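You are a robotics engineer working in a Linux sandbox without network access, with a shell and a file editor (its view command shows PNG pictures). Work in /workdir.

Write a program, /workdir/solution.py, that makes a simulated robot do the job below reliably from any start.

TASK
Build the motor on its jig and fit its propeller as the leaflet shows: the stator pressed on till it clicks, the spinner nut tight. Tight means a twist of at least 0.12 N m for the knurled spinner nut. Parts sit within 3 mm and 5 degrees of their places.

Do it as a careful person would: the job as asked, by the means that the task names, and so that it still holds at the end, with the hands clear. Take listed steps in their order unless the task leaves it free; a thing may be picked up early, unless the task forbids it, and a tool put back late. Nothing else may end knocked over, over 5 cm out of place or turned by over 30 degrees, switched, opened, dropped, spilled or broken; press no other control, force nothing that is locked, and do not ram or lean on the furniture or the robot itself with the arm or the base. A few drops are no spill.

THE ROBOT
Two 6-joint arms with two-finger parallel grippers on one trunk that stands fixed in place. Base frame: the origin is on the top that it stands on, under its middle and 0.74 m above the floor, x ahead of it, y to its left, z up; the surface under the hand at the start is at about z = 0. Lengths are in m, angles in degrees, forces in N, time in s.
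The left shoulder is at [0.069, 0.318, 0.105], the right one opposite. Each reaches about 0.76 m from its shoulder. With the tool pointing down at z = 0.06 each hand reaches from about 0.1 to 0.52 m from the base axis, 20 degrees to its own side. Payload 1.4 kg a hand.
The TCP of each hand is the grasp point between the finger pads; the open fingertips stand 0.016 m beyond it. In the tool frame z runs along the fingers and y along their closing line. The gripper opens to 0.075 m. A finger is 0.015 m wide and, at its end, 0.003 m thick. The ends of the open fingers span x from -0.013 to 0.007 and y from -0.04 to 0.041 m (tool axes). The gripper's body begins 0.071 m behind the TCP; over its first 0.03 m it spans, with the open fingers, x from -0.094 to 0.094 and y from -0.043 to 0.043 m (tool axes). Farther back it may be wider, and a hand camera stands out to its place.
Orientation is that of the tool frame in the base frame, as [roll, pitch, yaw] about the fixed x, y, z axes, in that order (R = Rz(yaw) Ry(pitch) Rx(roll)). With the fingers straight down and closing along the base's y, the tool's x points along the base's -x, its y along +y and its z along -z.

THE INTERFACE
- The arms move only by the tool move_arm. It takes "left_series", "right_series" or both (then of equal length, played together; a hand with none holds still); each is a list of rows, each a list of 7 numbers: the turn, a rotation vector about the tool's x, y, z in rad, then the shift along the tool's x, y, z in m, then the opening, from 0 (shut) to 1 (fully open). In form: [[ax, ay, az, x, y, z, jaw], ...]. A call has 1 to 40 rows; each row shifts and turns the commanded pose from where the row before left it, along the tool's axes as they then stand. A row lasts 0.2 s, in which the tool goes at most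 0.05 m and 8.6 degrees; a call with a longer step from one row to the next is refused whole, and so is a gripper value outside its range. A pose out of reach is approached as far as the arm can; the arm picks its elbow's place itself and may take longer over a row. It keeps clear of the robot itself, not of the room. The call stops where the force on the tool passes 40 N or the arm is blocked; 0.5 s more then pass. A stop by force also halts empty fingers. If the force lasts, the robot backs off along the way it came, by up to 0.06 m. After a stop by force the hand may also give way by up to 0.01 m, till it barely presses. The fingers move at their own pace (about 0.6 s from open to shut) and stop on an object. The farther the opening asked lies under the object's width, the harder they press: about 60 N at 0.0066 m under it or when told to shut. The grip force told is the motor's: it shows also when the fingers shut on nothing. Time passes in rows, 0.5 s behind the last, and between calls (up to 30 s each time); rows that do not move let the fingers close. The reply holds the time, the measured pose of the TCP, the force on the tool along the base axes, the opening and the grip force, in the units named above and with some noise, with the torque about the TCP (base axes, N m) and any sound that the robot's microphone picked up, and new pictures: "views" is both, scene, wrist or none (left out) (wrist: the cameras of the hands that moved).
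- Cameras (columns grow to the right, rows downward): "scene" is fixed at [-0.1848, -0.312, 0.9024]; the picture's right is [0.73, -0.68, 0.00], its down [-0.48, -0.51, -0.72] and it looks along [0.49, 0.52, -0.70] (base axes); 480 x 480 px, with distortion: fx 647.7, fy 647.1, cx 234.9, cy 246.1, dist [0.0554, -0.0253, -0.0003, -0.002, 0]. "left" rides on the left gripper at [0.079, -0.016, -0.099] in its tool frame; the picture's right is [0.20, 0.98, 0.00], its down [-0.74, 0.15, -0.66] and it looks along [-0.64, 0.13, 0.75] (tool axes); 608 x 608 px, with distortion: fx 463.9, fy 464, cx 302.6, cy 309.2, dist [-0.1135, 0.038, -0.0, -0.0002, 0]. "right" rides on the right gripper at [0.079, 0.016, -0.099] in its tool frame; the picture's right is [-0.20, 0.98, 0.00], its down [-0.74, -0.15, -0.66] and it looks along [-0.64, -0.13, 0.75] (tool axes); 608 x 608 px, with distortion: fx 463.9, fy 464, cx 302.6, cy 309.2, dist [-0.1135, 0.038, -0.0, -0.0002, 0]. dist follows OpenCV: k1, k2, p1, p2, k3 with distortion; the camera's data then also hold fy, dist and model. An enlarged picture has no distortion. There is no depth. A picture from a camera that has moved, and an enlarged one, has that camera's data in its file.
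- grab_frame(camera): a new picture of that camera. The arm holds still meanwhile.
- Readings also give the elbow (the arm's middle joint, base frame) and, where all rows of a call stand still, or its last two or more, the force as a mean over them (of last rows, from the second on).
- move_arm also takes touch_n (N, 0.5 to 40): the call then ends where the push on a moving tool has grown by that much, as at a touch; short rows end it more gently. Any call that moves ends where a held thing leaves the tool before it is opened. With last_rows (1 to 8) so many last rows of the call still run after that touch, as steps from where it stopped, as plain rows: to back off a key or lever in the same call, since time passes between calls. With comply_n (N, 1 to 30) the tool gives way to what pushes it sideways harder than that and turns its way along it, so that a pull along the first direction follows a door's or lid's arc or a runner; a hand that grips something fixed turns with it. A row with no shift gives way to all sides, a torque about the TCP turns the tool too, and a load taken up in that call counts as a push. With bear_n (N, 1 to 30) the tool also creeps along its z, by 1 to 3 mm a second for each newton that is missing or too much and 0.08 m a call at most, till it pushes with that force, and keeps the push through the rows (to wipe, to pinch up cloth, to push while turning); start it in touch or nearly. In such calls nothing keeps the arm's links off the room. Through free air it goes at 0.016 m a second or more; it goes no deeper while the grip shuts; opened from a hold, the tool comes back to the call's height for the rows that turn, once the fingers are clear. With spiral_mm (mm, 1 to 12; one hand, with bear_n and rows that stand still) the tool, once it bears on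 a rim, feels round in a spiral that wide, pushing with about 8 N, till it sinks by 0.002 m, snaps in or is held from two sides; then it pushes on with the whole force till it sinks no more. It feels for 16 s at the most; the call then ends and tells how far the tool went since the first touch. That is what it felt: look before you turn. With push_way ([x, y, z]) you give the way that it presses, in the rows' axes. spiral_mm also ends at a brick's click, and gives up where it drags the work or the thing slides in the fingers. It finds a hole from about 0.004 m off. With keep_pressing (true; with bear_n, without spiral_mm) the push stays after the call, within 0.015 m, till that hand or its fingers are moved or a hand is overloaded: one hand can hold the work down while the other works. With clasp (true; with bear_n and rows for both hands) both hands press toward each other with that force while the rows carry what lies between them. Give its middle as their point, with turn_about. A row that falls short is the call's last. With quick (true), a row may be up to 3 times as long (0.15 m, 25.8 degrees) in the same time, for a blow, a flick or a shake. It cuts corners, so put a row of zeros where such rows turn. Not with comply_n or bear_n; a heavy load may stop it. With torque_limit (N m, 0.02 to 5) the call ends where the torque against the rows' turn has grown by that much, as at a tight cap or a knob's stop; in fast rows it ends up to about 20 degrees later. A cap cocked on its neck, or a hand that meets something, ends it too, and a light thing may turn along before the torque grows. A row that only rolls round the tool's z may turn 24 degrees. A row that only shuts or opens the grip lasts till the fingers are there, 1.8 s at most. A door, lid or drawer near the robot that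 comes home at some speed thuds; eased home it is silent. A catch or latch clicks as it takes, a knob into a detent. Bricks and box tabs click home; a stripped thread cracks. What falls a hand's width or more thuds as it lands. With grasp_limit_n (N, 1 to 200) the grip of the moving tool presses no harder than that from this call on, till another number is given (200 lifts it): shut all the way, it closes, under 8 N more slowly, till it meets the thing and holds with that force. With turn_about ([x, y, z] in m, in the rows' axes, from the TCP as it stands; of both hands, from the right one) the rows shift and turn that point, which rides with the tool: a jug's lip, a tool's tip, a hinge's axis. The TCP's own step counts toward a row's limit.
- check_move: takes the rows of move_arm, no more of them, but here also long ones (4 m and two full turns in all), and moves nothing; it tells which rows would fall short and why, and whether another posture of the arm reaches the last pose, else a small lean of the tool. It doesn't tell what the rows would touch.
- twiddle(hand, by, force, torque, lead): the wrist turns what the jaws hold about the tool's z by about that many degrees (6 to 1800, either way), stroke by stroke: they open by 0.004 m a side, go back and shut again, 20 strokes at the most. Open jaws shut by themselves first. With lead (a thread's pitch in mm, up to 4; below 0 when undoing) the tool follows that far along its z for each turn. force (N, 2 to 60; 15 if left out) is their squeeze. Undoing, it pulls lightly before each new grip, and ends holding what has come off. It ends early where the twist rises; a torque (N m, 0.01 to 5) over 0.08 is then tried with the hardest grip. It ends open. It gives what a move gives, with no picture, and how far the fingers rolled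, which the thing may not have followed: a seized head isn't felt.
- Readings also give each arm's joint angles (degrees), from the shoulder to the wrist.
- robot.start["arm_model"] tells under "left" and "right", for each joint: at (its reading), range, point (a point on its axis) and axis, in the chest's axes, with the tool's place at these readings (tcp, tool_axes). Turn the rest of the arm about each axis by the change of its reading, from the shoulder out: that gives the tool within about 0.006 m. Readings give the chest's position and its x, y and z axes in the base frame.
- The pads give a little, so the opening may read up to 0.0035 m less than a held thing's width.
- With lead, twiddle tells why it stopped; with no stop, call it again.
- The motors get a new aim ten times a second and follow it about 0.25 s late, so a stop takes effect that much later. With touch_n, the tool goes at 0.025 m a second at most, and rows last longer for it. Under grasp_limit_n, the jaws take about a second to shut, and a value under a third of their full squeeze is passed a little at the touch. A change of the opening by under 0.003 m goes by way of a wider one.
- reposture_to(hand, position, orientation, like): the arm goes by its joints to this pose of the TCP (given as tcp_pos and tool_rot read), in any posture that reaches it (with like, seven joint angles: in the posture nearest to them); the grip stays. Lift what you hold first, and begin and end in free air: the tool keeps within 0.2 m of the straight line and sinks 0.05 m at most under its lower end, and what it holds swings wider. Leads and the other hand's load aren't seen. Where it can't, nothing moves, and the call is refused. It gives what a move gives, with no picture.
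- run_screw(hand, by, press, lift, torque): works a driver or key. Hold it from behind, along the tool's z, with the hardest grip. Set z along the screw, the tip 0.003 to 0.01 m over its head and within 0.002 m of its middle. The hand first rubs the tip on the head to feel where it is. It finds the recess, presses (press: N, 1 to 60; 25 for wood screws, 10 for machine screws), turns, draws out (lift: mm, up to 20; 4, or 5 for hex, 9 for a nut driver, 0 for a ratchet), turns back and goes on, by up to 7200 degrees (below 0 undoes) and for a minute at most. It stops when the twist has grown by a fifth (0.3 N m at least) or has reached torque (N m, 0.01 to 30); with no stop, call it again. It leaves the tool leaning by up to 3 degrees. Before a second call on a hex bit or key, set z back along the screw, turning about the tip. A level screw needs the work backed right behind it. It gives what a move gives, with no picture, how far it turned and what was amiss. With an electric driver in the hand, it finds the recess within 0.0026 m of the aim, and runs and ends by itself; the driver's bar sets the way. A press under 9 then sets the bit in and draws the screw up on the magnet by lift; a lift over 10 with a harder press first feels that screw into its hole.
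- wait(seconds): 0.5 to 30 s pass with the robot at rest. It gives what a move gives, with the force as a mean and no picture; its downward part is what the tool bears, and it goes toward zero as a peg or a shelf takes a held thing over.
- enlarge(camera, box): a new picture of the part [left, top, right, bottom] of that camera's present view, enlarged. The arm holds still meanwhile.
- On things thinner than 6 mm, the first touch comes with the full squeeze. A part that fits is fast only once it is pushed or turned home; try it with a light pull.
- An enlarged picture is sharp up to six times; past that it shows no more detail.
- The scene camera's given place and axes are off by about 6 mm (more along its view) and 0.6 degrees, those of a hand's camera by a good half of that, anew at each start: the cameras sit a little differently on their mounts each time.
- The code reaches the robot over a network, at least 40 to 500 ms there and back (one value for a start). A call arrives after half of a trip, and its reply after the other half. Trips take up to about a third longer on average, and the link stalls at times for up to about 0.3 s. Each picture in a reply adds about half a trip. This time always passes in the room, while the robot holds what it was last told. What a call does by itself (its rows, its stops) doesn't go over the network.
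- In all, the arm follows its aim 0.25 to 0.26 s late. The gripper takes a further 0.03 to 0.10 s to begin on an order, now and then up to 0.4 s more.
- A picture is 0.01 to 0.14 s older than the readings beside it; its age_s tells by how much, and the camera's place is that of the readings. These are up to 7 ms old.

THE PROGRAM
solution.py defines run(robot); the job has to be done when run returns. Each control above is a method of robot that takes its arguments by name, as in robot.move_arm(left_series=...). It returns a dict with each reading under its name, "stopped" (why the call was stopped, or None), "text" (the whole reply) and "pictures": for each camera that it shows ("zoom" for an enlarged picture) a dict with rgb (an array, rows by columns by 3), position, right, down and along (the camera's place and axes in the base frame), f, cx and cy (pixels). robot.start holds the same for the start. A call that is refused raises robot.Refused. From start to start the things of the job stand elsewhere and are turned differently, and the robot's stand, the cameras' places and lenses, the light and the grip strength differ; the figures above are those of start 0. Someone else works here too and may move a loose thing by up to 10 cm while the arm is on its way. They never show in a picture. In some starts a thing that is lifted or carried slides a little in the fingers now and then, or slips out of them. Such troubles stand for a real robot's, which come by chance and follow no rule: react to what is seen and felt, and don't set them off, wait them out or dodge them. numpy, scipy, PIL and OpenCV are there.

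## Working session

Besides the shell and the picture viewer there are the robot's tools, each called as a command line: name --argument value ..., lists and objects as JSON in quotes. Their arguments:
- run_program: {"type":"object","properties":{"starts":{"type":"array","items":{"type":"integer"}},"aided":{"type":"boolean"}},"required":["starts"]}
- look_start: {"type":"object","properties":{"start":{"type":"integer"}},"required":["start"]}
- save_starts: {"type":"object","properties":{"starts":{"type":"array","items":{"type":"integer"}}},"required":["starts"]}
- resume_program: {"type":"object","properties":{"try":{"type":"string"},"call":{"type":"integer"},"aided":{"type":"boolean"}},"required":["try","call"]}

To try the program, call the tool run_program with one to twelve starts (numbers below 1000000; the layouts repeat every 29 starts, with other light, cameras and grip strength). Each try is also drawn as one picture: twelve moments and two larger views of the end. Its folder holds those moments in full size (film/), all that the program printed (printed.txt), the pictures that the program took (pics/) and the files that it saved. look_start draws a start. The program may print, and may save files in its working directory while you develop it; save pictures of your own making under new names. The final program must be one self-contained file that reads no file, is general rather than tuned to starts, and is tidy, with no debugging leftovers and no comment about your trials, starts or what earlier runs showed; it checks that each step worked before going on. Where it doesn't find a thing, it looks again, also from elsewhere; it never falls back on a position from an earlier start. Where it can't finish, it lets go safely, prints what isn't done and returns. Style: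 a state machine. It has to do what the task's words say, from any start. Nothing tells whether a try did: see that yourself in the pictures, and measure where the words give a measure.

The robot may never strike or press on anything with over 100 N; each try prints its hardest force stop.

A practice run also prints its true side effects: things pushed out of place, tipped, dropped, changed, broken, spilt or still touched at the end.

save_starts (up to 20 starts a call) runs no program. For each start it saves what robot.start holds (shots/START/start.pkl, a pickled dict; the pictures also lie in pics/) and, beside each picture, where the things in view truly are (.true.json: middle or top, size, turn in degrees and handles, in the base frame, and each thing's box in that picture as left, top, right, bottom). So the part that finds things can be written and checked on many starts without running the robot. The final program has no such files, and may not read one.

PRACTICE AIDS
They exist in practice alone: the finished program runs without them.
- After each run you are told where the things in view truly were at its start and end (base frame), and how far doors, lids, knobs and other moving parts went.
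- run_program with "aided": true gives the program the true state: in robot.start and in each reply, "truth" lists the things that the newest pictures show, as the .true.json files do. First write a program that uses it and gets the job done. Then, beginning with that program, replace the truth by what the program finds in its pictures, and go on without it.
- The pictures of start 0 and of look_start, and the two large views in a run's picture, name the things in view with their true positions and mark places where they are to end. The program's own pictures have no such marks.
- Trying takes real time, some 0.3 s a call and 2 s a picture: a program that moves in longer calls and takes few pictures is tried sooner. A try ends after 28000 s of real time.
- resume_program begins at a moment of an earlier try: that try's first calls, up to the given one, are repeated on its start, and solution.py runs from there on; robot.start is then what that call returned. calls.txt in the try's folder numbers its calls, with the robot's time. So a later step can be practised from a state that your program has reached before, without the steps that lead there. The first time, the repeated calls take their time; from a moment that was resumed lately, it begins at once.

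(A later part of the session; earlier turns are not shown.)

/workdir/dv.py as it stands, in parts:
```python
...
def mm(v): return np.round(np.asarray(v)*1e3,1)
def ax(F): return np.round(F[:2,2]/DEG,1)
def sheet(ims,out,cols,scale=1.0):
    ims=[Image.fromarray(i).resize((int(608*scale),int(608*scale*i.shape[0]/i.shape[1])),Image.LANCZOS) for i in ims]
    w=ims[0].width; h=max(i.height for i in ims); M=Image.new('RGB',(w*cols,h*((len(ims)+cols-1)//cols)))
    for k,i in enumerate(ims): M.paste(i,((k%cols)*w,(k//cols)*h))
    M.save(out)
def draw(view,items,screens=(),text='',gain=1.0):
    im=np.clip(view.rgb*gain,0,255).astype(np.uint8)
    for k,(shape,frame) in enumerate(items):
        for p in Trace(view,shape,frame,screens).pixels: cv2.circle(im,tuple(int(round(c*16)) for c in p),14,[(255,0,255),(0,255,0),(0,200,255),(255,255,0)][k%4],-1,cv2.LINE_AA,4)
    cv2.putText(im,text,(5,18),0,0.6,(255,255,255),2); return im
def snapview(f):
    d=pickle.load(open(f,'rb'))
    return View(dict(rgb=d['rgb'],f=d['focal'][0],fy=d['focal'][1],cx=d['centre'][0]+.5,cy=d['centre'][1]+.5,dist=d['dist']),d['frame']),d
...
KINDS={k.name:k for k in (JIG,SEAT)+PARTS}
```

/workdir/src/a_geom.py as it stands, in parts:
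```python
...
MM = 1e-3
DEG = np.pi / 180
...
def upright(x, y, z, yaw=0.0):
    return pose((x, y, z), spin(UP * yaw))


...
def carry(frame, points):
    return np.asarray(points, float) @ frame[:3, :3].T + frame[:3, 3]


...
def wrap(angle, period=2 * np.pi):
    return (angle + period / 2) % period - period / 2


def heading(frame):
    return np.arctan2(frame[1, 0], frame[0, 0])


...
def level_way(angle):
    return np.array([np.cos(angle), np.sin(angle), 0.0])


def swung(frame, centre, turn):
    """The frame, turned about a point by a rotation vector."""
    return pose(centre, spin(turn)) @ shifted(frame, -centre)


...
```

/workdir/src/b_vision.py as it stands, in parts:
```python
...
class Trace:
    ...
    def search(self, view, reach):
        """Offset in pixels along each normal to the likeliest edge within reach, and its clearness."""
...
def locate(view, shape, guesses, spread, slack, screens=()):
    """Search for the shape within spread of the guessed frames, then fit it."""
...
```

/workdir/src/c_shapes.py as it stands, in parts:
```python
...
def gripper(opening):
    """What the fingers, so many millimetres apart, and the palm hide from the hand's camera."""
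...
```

View /tmp/m.png

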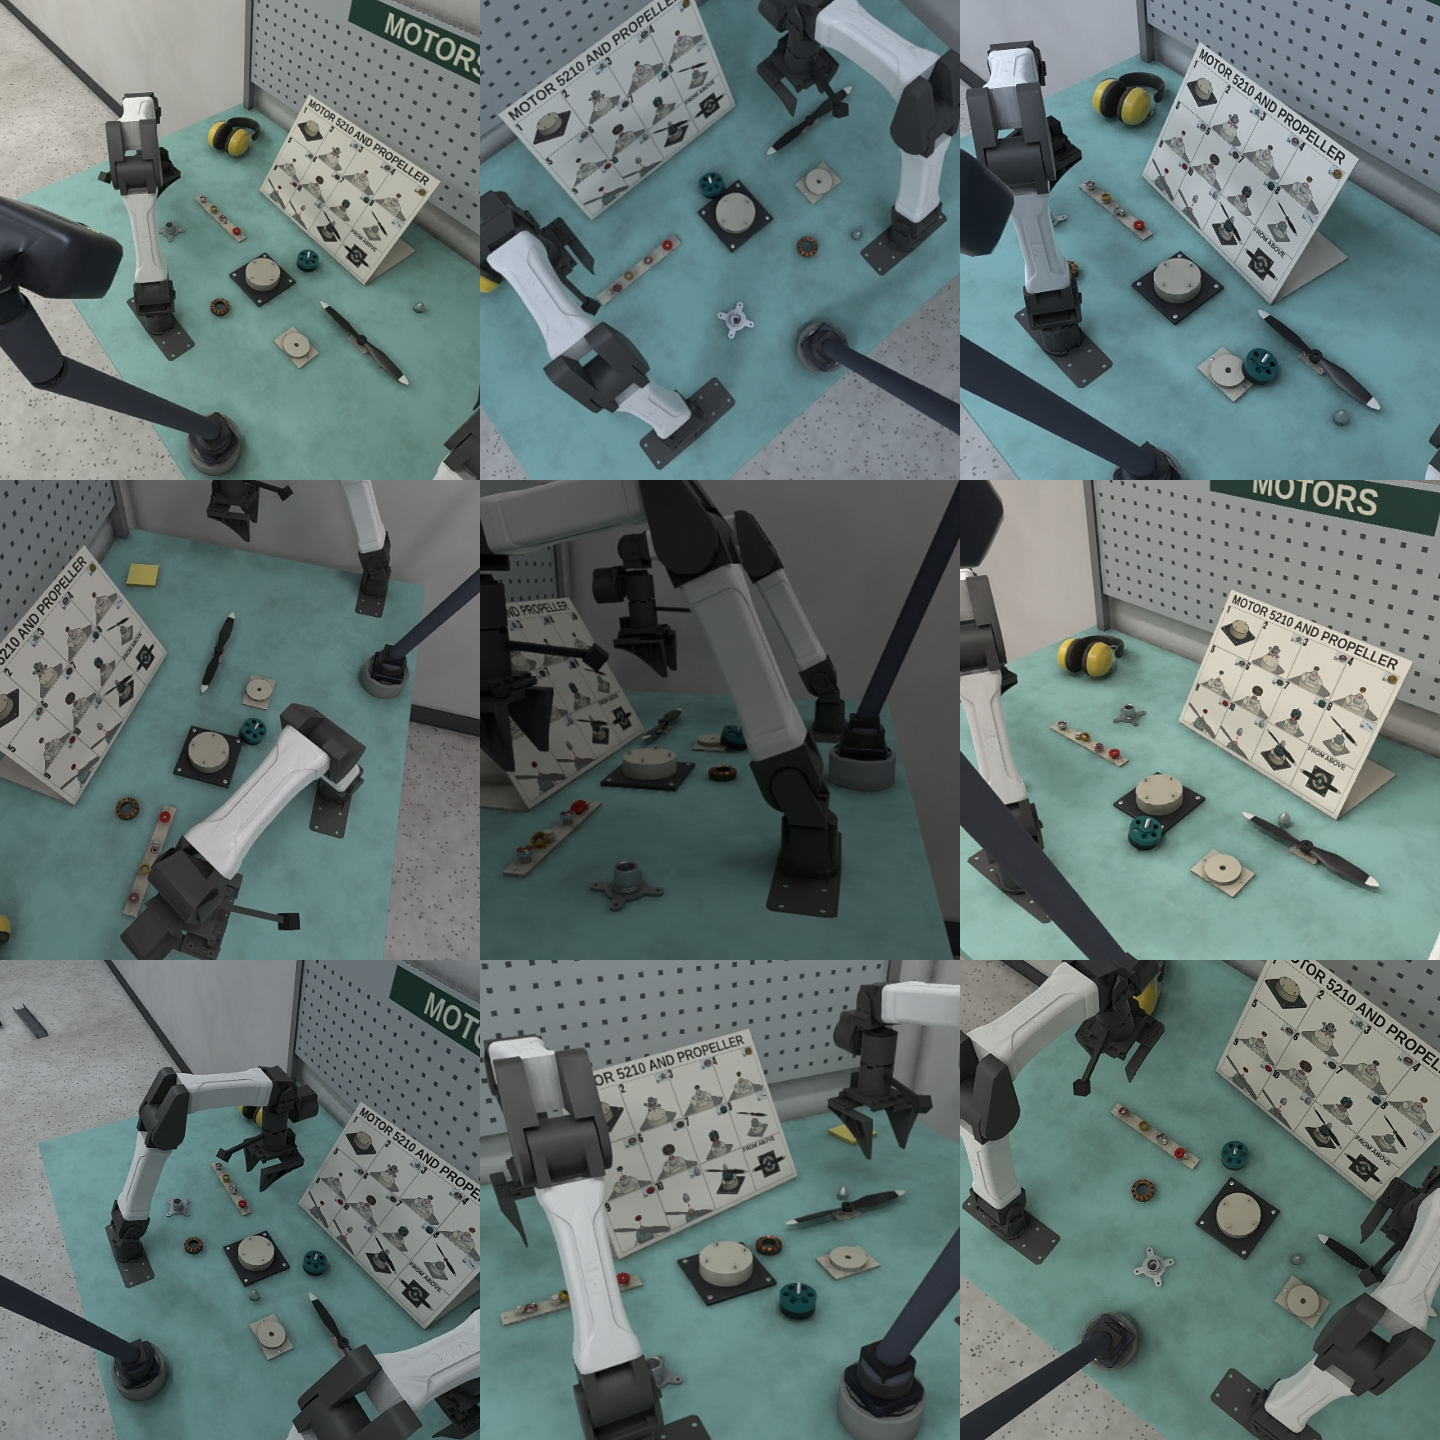

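```bash
cd /workdir && grep about runs/035_start25/out.txt | sed -E 's/^ *([0-9.]+) .*(wash\[[^]]*\][0-9.]+).*/\1 \2/' | grep -v about | uniq -f1 | head -20; grep -E "^ *[0-9.]+ ==|closed|grasp by" runs/035_start25/out.txt | sed -n 25,75p | cut -c1-120; python3 - <<'E'
import re,glob,numpy as np
R=[]
for f in sorted(glob.glob('/workdir/runs/03[345]_*/out.txt')):
    L=[l for l in open(f) if 'route' not in l and 'reply' not in l]
    for i,l in enumerate(L):
        if ' closed ' in l and i+1<len(L) and '#' in L[i+1] and '#' in L[i-1]:
            g=lambda s:[float(x) for x in re.search(r'\[(.*?)\]',s).group(1).split()]
            mv=[float(x) for x in re.search(r'moved \[(.*?)\]',L[i+1]).group(1).split()]
            n=re.search(r'#\d+ (.*?) \[',L[i+1]).group(1)
            if n==re.search(r'#\d+ (.*?) \[',L[i-1]).group(1) and g(L[i-1])[2]<40: R.append((g(L[i+1])[2]-mv[2]-g(L[i-1])[2],n,f[14:25]))
R.sort(); print(len(R),[(round(a,1),b,c) for a,b,c in R[:12]], np.percentile([r[0] for r in R],[10,50,90]))
E
grep -B12 "left the tool" runs/03[0-5]_*/out.txt | grep -E "closed|left the tool" | grep -v reply | cut -c1-120
```

```text
66.0 wash[366 409]0.76
213.2 wash[367 410]0.83
1170.6 wash[391 412]0.44
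1289.7 wash[390 411]0.35
 280.1 == FIT motor foot
 318.5 == CHECK motor foot
 321.3 == FIND bearing
 321.3 == INSPECT bearing
 321.3    grasp by left direct True roll 47 lean 0 strip 1.5392260491606362
 328.4    grasp by left direct True roll 50 lean 0 strip 1.5751741319949388
 328.4 == GRASP bearing
 346.5    closed [ 1.5 -0.9 19.1] w 17.7 55.4
 348.0 == FIT bearing
 371.3 == CHECK bearing
 373.9 == FIND brass spacer
 373.9 == INSPECT brass spacer
 373.9    grasp by left direct True roll 56 lean 0 strip 1.5490026865552062
 382.0    grasp by left direct False roll 56 lean 0 strip 1.5634078188179383
 382.0 == GRASP brass spacer
 398.7    closed [-0.4 -0.3 15.1] w 18.3 55.5
 400.2 == RELAY brass spacer
 417.8 == INSPECT brass spacer
 417.8    grasp by left direct True roll 0 lean 0 strip None
 422.6    grasp by left direct True roll 0 lean 0 strip None
 422.6 == GRASP brass spacer
 436.5    closed [ 0.9  0.7 19.4] w 17.7 55.2
 438.1 == FIT brass spacer
 459.9 == CHECK brass spacer
 462.4 == FIND bearing
 471.9 == FIND bearing
 486.5 == FIND bearing
 486.5 == INSPECT bearing
 486.5    grasp by left direct True roll 64 lean 0 strip 1.5611716002262994
 496.0    grasp by left direct False roll 62 lean 0 strip 1.5346932585538906
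 496.0 == GRASP bearing
 513.1    closed [-1.5 -0.6 14.1] w 17.8 54.7
 514.7 == RELAY bearing
 534.1 == INSPECT bearing
 534.1    grasp by left direct True roll 0 lean 0 strip None
 540.9    grasp by left direct True roll 0 lean 0 strip None
 540.9 == GRASP bearing
 587.2    closed [ 0.5 -1.5 18.3] w 17.5 54.1
 588.8 == FIT bearing
 612.2 == CHECK bearing
 615.0 == FIND stator
 615.0 == INSPECT stator
 615.0    grasp by left direct True roll 0 lean 0 strip 
 622.4    grasp by left direct True roll 0 lean 0 strip 
 622.4 == GRASP stator
 638.6    closed [-0.5  0.3 18.4] w 43.0 55.2
 640.2 == FIT stator
 673.6 == CHECK stator
 676.1 == FIND rotor bell
 676.1 == INSPECT rotor bell
 676.1    grasp by left direct True roll 60 lean 0 strip 
238 [(-0.1, 'propeller', '035_start70'), (-0.1, 'bearing', '035_start26'), (-0.0, 'bearing', '034_start62'), (0.0, 'bearing', '033_start47'), (0.0, 'bearing', '034_start61'), (0.0, 'red washer', '034_start59'), (0.0, 'red washer', '034_start68'), (0.1, 'brass spacer', '034_start64'), (1.2, 'red washer', '035_start25'), (7.1, 'rotor bell', '035_start25'), (7.6, 'motor foot', '034_start59'), (7.9, 'bearing', '034_start61')] [ 9.   10.9  14.43]
runs/032_start42/out.txt-1037.4    closed [-3.2  0.4 23.2] w 20.7 50.7
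runs/032_start42/out.txt-1050.6    closed [-1.7  0.2 23.2] w 20.0 51.0
runs/032_start42/out.txt-1130.8    closed [-2.3  0.3 23. ] w 20.5 51.2
runs/032_start42/out.txt-1145.8    closed [-2.1  0.1 23.9] w 20.4 51.2
runs/032_start42/out.txt:1151.0 !! TROUBLE TIGHTEN the left arm was stopped: stopped in row 7 (right hand): the held thi
runs/032_start42/out.txt:2500.6 !! TROUBLE BRACE the right arm was stopped: stopped in row 4 (right hand): the held thin
runs/032_start45/out.txt-1007.8    closed [-4.8 -0.1 23.2] w 20.3 58.1
runs/032_start45/out.txt:1017.9 !! TROUBLE TIGHTEN the right arm was stopped: stopped in row 5 (left hand): the held thi
runs/032_start46/out.txt- 493.2    closed [-0.3 -0.8 18. ] w 20.6 51.9
runs/032_start46/out.txt: 507.7 !! TROUBLE RELAY the right arm was stopped: stopped in row 1 (right hand): the held thin
runs/032_start46/out.txt-1407.6    closed [-4.  -0.5 23.5] w 20.0 51.7
runs/032_start46/out.txt-1422.5    closed [-3.8  1.5 24.7] w 20.3 52.0
runs/032_start46/out.txt:1425.1 !! TROUBLE TIGHTEN the left arm was stopped: stopped in row 4 (left hand): the held thin
runs/032_start66/out.txt: 986.6 !! TROUBLE BRACE the left arm was stopped: stopped in row 4 (left hand): the held thing 
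runs/032_start66/out.txt:2430.6 !! TROUBLE BRACE the left arm was stopped: stopped in row 3 (left hand): the held thing 
runs/033_start74/out.txt- 309.0    closed [ 1.2  0.  17.7] w 17.7 58.3
runs/033_start74/out.txt: 327.9 !! TROUBLE RELAY the left arm was stopped: stopped in row 4 (left hand): the held thing 
runs/033_start74/out.txt- 401.9    closed [ 1.  -0.3 19.1] w 43.8 57.9
runs/033_start74/out.txt: 407.1 !! TROUBLE RELAY the left arm was stopped: stopped in row 7 (left hand): the held thing 
runs/035_start23/out.txt- 507.3    closed [ 2.9  0.  14.7] w 18.1 53.0
runs/035_start23/out.txt: 513.8 !! TROUBLE RELAY the left arm was stopped: stopped in row 11 (left hand): the held thing
```

```bash
cd /workdir && grep -E "TROUBLE" runs/03[0-5]_*/out.txt | grep -E "left the tool|no longer|not to be seen between" | grep -v -E "TIGHTEN|BRACE" | cut -c1-150; echo; cat runs/03[0-5]_*/out.txt | grep -E "== (RELAY|FIT) " | awk '{print $3}' | sort | uniq -c; for r in 032_start46:507.7 033_start74:327.9 033_start74:407.1 035_start23:513.8; do d=${r%:*}; t=${r#*:}; grep -B7 "$t !! TROUBLE" runs/$d/out.txt | cut -c1-190; echo; done
```

```text
runs/032_start46/out.txt: 507.7 !! TROUBLE RELAY the right arm was stopped: stopped in row 1 (right hand): the held thing left the tool; the commanded
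runs/033_start74/out.txt: 327.9 !! TROUBLE RELAY the left arm was stopped: stopped in row 4 (left hand): the held thing left the tool; the commanded p
runs/033_start74/out.txt: 407.1 !! TROUBLE RELAY the left arm was stopped: stopped in row 7 (left hand): the held thing left the tool; the commanded p
runs/035_start23/out.txt: 513.8 !! TROUBLE RELAY the left arm was stopped: stopped in row 11 (left hand): the held thing left the tool; the commanded 
runs/035_start25/out.txt: 771.3 !! TROUBLE GRASP the rotor bell is not to be seen between the fingers 
runs/035_start25/out.txt: 876.5 !! TROUBLE GRASP the rotor bell is not to be seen between the fingers 
runs/035_start25/out.txt:1097.2 !! TROUBLE GRASP the red washer is not to be seen between the fingers 

    242 FIT
     62 RELAY
 491.0    #147 propeller [ 387.2 -216.8   12.8] tilt [0.4 0.8] yaw 0.0 sup 0.88 moved [-0.2  1.  -0.4]
 493.2    closed [-0.3 -0.8 18. ] w 20.6 51.9
 494.6    #148 propeller [ 384.2 -218.1   23.2] tilt [1.2 0.9] yaw 0.0 sup 0.93 moved [-0.  -0.4  0.6]
 494.6 == RELAY propeller
 494.6    route right 2 stops to [180.1  60.   92.4] crowd 0.0 slack 3.8
 503.3    #149 propeller [178.8  60.5  73.7] tilt [-0.3  0.3] yaw 21.8 sup 0.93 moved [ 0.1 -0.1  0.1]
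 507.7    reply right stopped in row 1 (right hand): the held thing left the tool; the commanded pose is now the measured one F [-1.  -1.9 -0.1] T [0.01, -0.01, -0.04] roll -35.9
 507.7 !! TROUBLE RELAY the right arm was stopped: stopped in row 1 (right hand): the held thing left the tool; the commanded pose is now the measured one 

 310.4    #89 bearing [367.  260.5  25.8] tilt [-0.1 -0.6] yaw 0.1 sup 0.94 moved [ 0.2 -0.4  0.5]
 310.4 == RELAY bearing
 310.4    route left 2 stops to [120.2 -41.7  92.2] crowd 0.0 slack 7.6
 319.5    #90 bearing [120.1 -39.1  74. ] tilt [ 0.4 -0.5] yaw -169.9 sup 0.95 moved [-0.  0. -0.]
 319.5    route left 0 stops to [160.4 -21.7  92.2] crowd 0.0 slack 9.4
 323.0    #91 bearing [158.5 -19.   72.6] tilt [ 0.2 -0.5] yaw -162.7 sup 0.93 moved [ 0. -0. -0.]
 327.9    reply left stopped in row 4 (left hand): the held thing left the tool; the commanded pose is now the measured one F [-0.3  1.6 -1.1] T [-0.04, 0.03, -0.05] roll 1.0
 327.9 !! TROUBLE RELAY the left arm was stopped: stopped in row 4 (left hand): the held thing left the tool; the commanded pose is now the measured one 

 397.5    #111 stator [190.1 302.2  -0. ] tilt [ 0.6 -0.5] yaw 0.3 sup 0.91 moved [0.2 0.1 0.2]
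 399.4    #112 stator [189.8 302.4   0.1] tilt [ 0.5 -0.5] yaw 0.3 sup 0.91 moved [-0.3  0.2  0.1]
 401.9    closed [ 1.  -0.3 19.1] w 43.8 57.9
 403.3    #113 stator [187.3 303.2  13.9] tilt [ 1.1 -0.5] yaw 0.6 sup 0.91 moved [ 0.   0.2 -0. ]
 403.3 == RELAY stator
 403.3    route left 2 stops to [120.2  79.1  94.1] crowd 0.0 slack 8.4
 407.1    reply left stopped in row 7 (left hand): the held thing left the tool; the commanded pose is now the measured one F [ 0.6 -0.2  0.9] T [0.0, -0.03, 0.06] roll -40.2
 407.1 !! TROUBLE RELAY the left arm was stopped: stopped in row 7 (left hand): the held thing left the tool; the commanded pose is now the measured one 

 488.6    #97 bearing [359.5 520.3  12.6] tilt [-8.9 34.2] yaw 5.6 sup 0.78 moved [ 0.2 -0.1 -0.4]
 504.4    #98 bearing [360.3 519.   12.1] tilt [-8.5 33.5] yaw 5.5 sup 0.78 moved [ 0.9 -1.3 -0.5]
 507.3    closed [ 2.9  0.  14.7] w 18.1 53.0
 508.9    #99 bearing [358.3 516.7  22.4] tilt [-9.2 33.6] yaw 5.6 sup 0.55 moved [0.5 0.1 0.3]
 508.9 == RELAY bearing
 508.9    route left 2 stops to [276.6 494.4  93.3] crowd 0.0 slack 7.5
 513.8    reply left heard: thud | stopped in row 11 (left hand): the held thing left the tool; the commanded pose is now the measured one F [-2.3 -1.8 -1. ] T [0.03, 0.0, 0.04] roll 33.7
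 513.8 !! TROUBLE RELAY the left arm was stopped: stopped in row 11 (left hand): the held thing left the tool; the commanded pose is now the measured one 
```

```bash
cd /workdir && mkdir -p old/src_v4 && cp src/*.py old/src_v4/ && cat > t50.py <<'E'
exec(open('dv.py').read())
def match(view, kind, guess, spread, screens, tilt=0.03, leans=(15,)):
    shape = kind.shape; t0=time.time()
    slack = (0.006, 0.006, min(spread, 0.012), tilt, tilt, 0.05 if shape.symmetry else 0.001)
    best = locate(view, shape, [guess], spread, slack, screens)
    if best[1] < kind.clear + 0.25 and shape.symmetry:
        guesses = [guess @ upright(0, 0, 0, turn) for turn in wrap(shape.turns, shape.symmetry * DEG)]
        best = max(best, locate(view, shape, guesses, spread, slack, screens), key=lambda found: found[1])
    first=best[1]
    for lean in leans if best[1] < kind.clear + 0.25 else ():
        flat = upright(*guess[:3, 3], heading(best[0])); middle=carry(guess, (0, 0, kind.height / 2))
        guesses = [swung(flat@upright(0,0,0,t*DEG), middle, level_way(way * DEG) * lean*DEG) for way in range(0, 360, 30) for t in TURNS]
        found = locate(view, shape, guesses, spread, (*slack[:3], 0.2, 0.2, slack[5]), screens)
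        best = max(best, found, key=lambda found: found[1])
    return best[0],best[1],first,time.time()-t0
ims=[]
for r,n,sp in (('24',139,.01),('24',140,.025),('24',149,.01),('24',150,.025),('24',161,.01),('24',162,.025),('22',135,.01),('25',170,.025),('25',169,.01),('22',152,.008),('22',153,.008),('22',159,.008)):
    v,d=snapview(f'runs/035_start{r}/s{n}.pkl'); k=KINDS[d['kind']]
    sc=[(gripper(round(w/MM)),t) for t,w in d['tools']]
    for TURNS in ((0,),(-20,0,20)):
        f,s,s0,t=match(v,k,d['guess'],sp,sc)
        print(r,n,TURNS,mm(f[:3,3]),ax(f),round(heading(f)/DEG),round(s0,2),round(s,2),round(t,1),'s  moved',mm(f[:3,3]-d['guess'][:3,3]))
    ims.append(draw(v,[(k.shape,f)],sc,f'{r} {n} {s:.2f}',1.3))
sheet(ims,'/tmp/m.png',4,0.6)
E
python3 t50.py
```

```text
24 139 (0,) [ 223.4 -137.8    6.5] [-16.6   5.2] 46 0.27 0.87 0.6 s  moved [ 2.5 -0.2  4.5]
24 139 (-20, 0, 20) [ 223.4 -137.8    6.5] [-16.6   5.2] 46 0.27 0.87 1.0 s  moved [ 2.5 -0.2  4.5]
24 140 (0,) [ 223.5 -137.7    6.5] [-16.7   5.2] 46 0.28 0.89 1.0 s  moved [ 2.7 -0.1  4.5]
24 140 (-20, 0, 20) [ 223.5 -137.7    6.5] [-16.7   5.2] 46 0.28 0.89 1.6 s  moved [ 2.7 -0.1  4.5]
24 149 (0,) [ 225.  -138.5    7.8] [-16.8   5.4] 46 0.26 0.88 0.7 s  moved [10.3 -6.1 -2.2]
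24 149 (-20, 0, 20) [ 225.  -138.5    7.8] [-16.8   5.4] 46 0.26 0.88 0.9 s  moved [10.3 -6.1 -2.2]
24 150 (0,) [ 224.9 -138.4    7.9] [-16.8   5.4] 46 0.3 0.9 0.9 s  moved [10.2 -6.  -2.1]
24 150 (-20, 0, 20) [ 224.9 -138.4    7.9] [-16.8   5.4] 46 0.3 0.9 1.5 s  moved [10.2 -6.  -2.1]
24 161 (0,) [ 225.4 -137.     6.2] [-16.6   5.1] 46 0.28 0.87 0.7 s  moved [2.9 5.1 9.1]
24 161 (-20, 0, 20) [ 225.4 -137.     6.2] [-16.6   5.1] 46 0.28 0.87 1.0 s  moved [2.9 5.1 9.1]
24 162 (0,) [ 225.3 -136.9    6.2] [-16.6   5. ] 46 0.29 0.89 1.1 s  moved [2.8 5.2 9.1]
24 162 (-20, 0, 20) [ 225.3 -136.9    6.2] [-16.6   5. ] 46 0.29 0.89 1.7 s  moved [2.8 5.2 9.1]
22 135 (0,) [250.   25.2   3.9] [12.7 -9.5] 20 0.34 0.78 0.8 s  moved [-7.1  6.3  4. ]
22 135 (-20, 0, 20) [250.   25.2   3.9] [12.7 -9.5] 20 0.34 0.78 0.9 s  moved [-7.1  6.3  4. ]
25 170 (0,) [142.4  20.3   5.5] [14.2  4.5] -1 0.35 0.79 1.0 s  moved [-5.   1.4  6.2]
25 170 (-20, 0, 20) [142.4  20.3   5.5] [14.2  4.5] -1 0.35 0.79 1.7 s  moved [-5.   1.4  6.2]
25 169 (0,) [142.3  20.3   5.5] [14.3  4.6] -1 0.34 0.82 0.6 s  moved [-5.2  1.4  6.1]
25 169 (-20, 0, 20) [142.3  20.3   5.5] [14.3  4.6] -1 0.34 0.82 1.0 s  moved [-5.2  1.4  6.1]
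22 152 (0,) [121.4  20.9   4.6] [-1.1 -0.4] 16 0.82 0.82 0.2 s  moved [ 0.6  0.  -9.1]
22 152 (-20, 0, 20) [121.4  20.9   4.6] [-1.1 -0.4] 16 0.82 0.82 0.1 s  moved [ 0.6  0.  -9.1]
22 153 (0,) [276.6 249.6  67.4] [-1.3 -1.3] 50 0.84 0.84 0.1 s  moved [ 0.6  0.4 -9.2]
22 153 (-20, 0, 20) [276.6 249.6  67.4] [-1.3 -1.3] 50 0.84 0.84 0.1 s  moved [ 0.6  0.4 -9.2]
22 159 (0,) [277.5 249.8  36. ] [-1.5 -1.8] 51 0.84 0.84 0.1 s  moved [ 0.6  0.4 -9.2]
22 159 (-20, 0, 20) [277.5 249.8  36. ] [-1.5 -1.8] 51 0.84 0.84 0.1 s  moved [ 0.6  0.4 -9.2]
```

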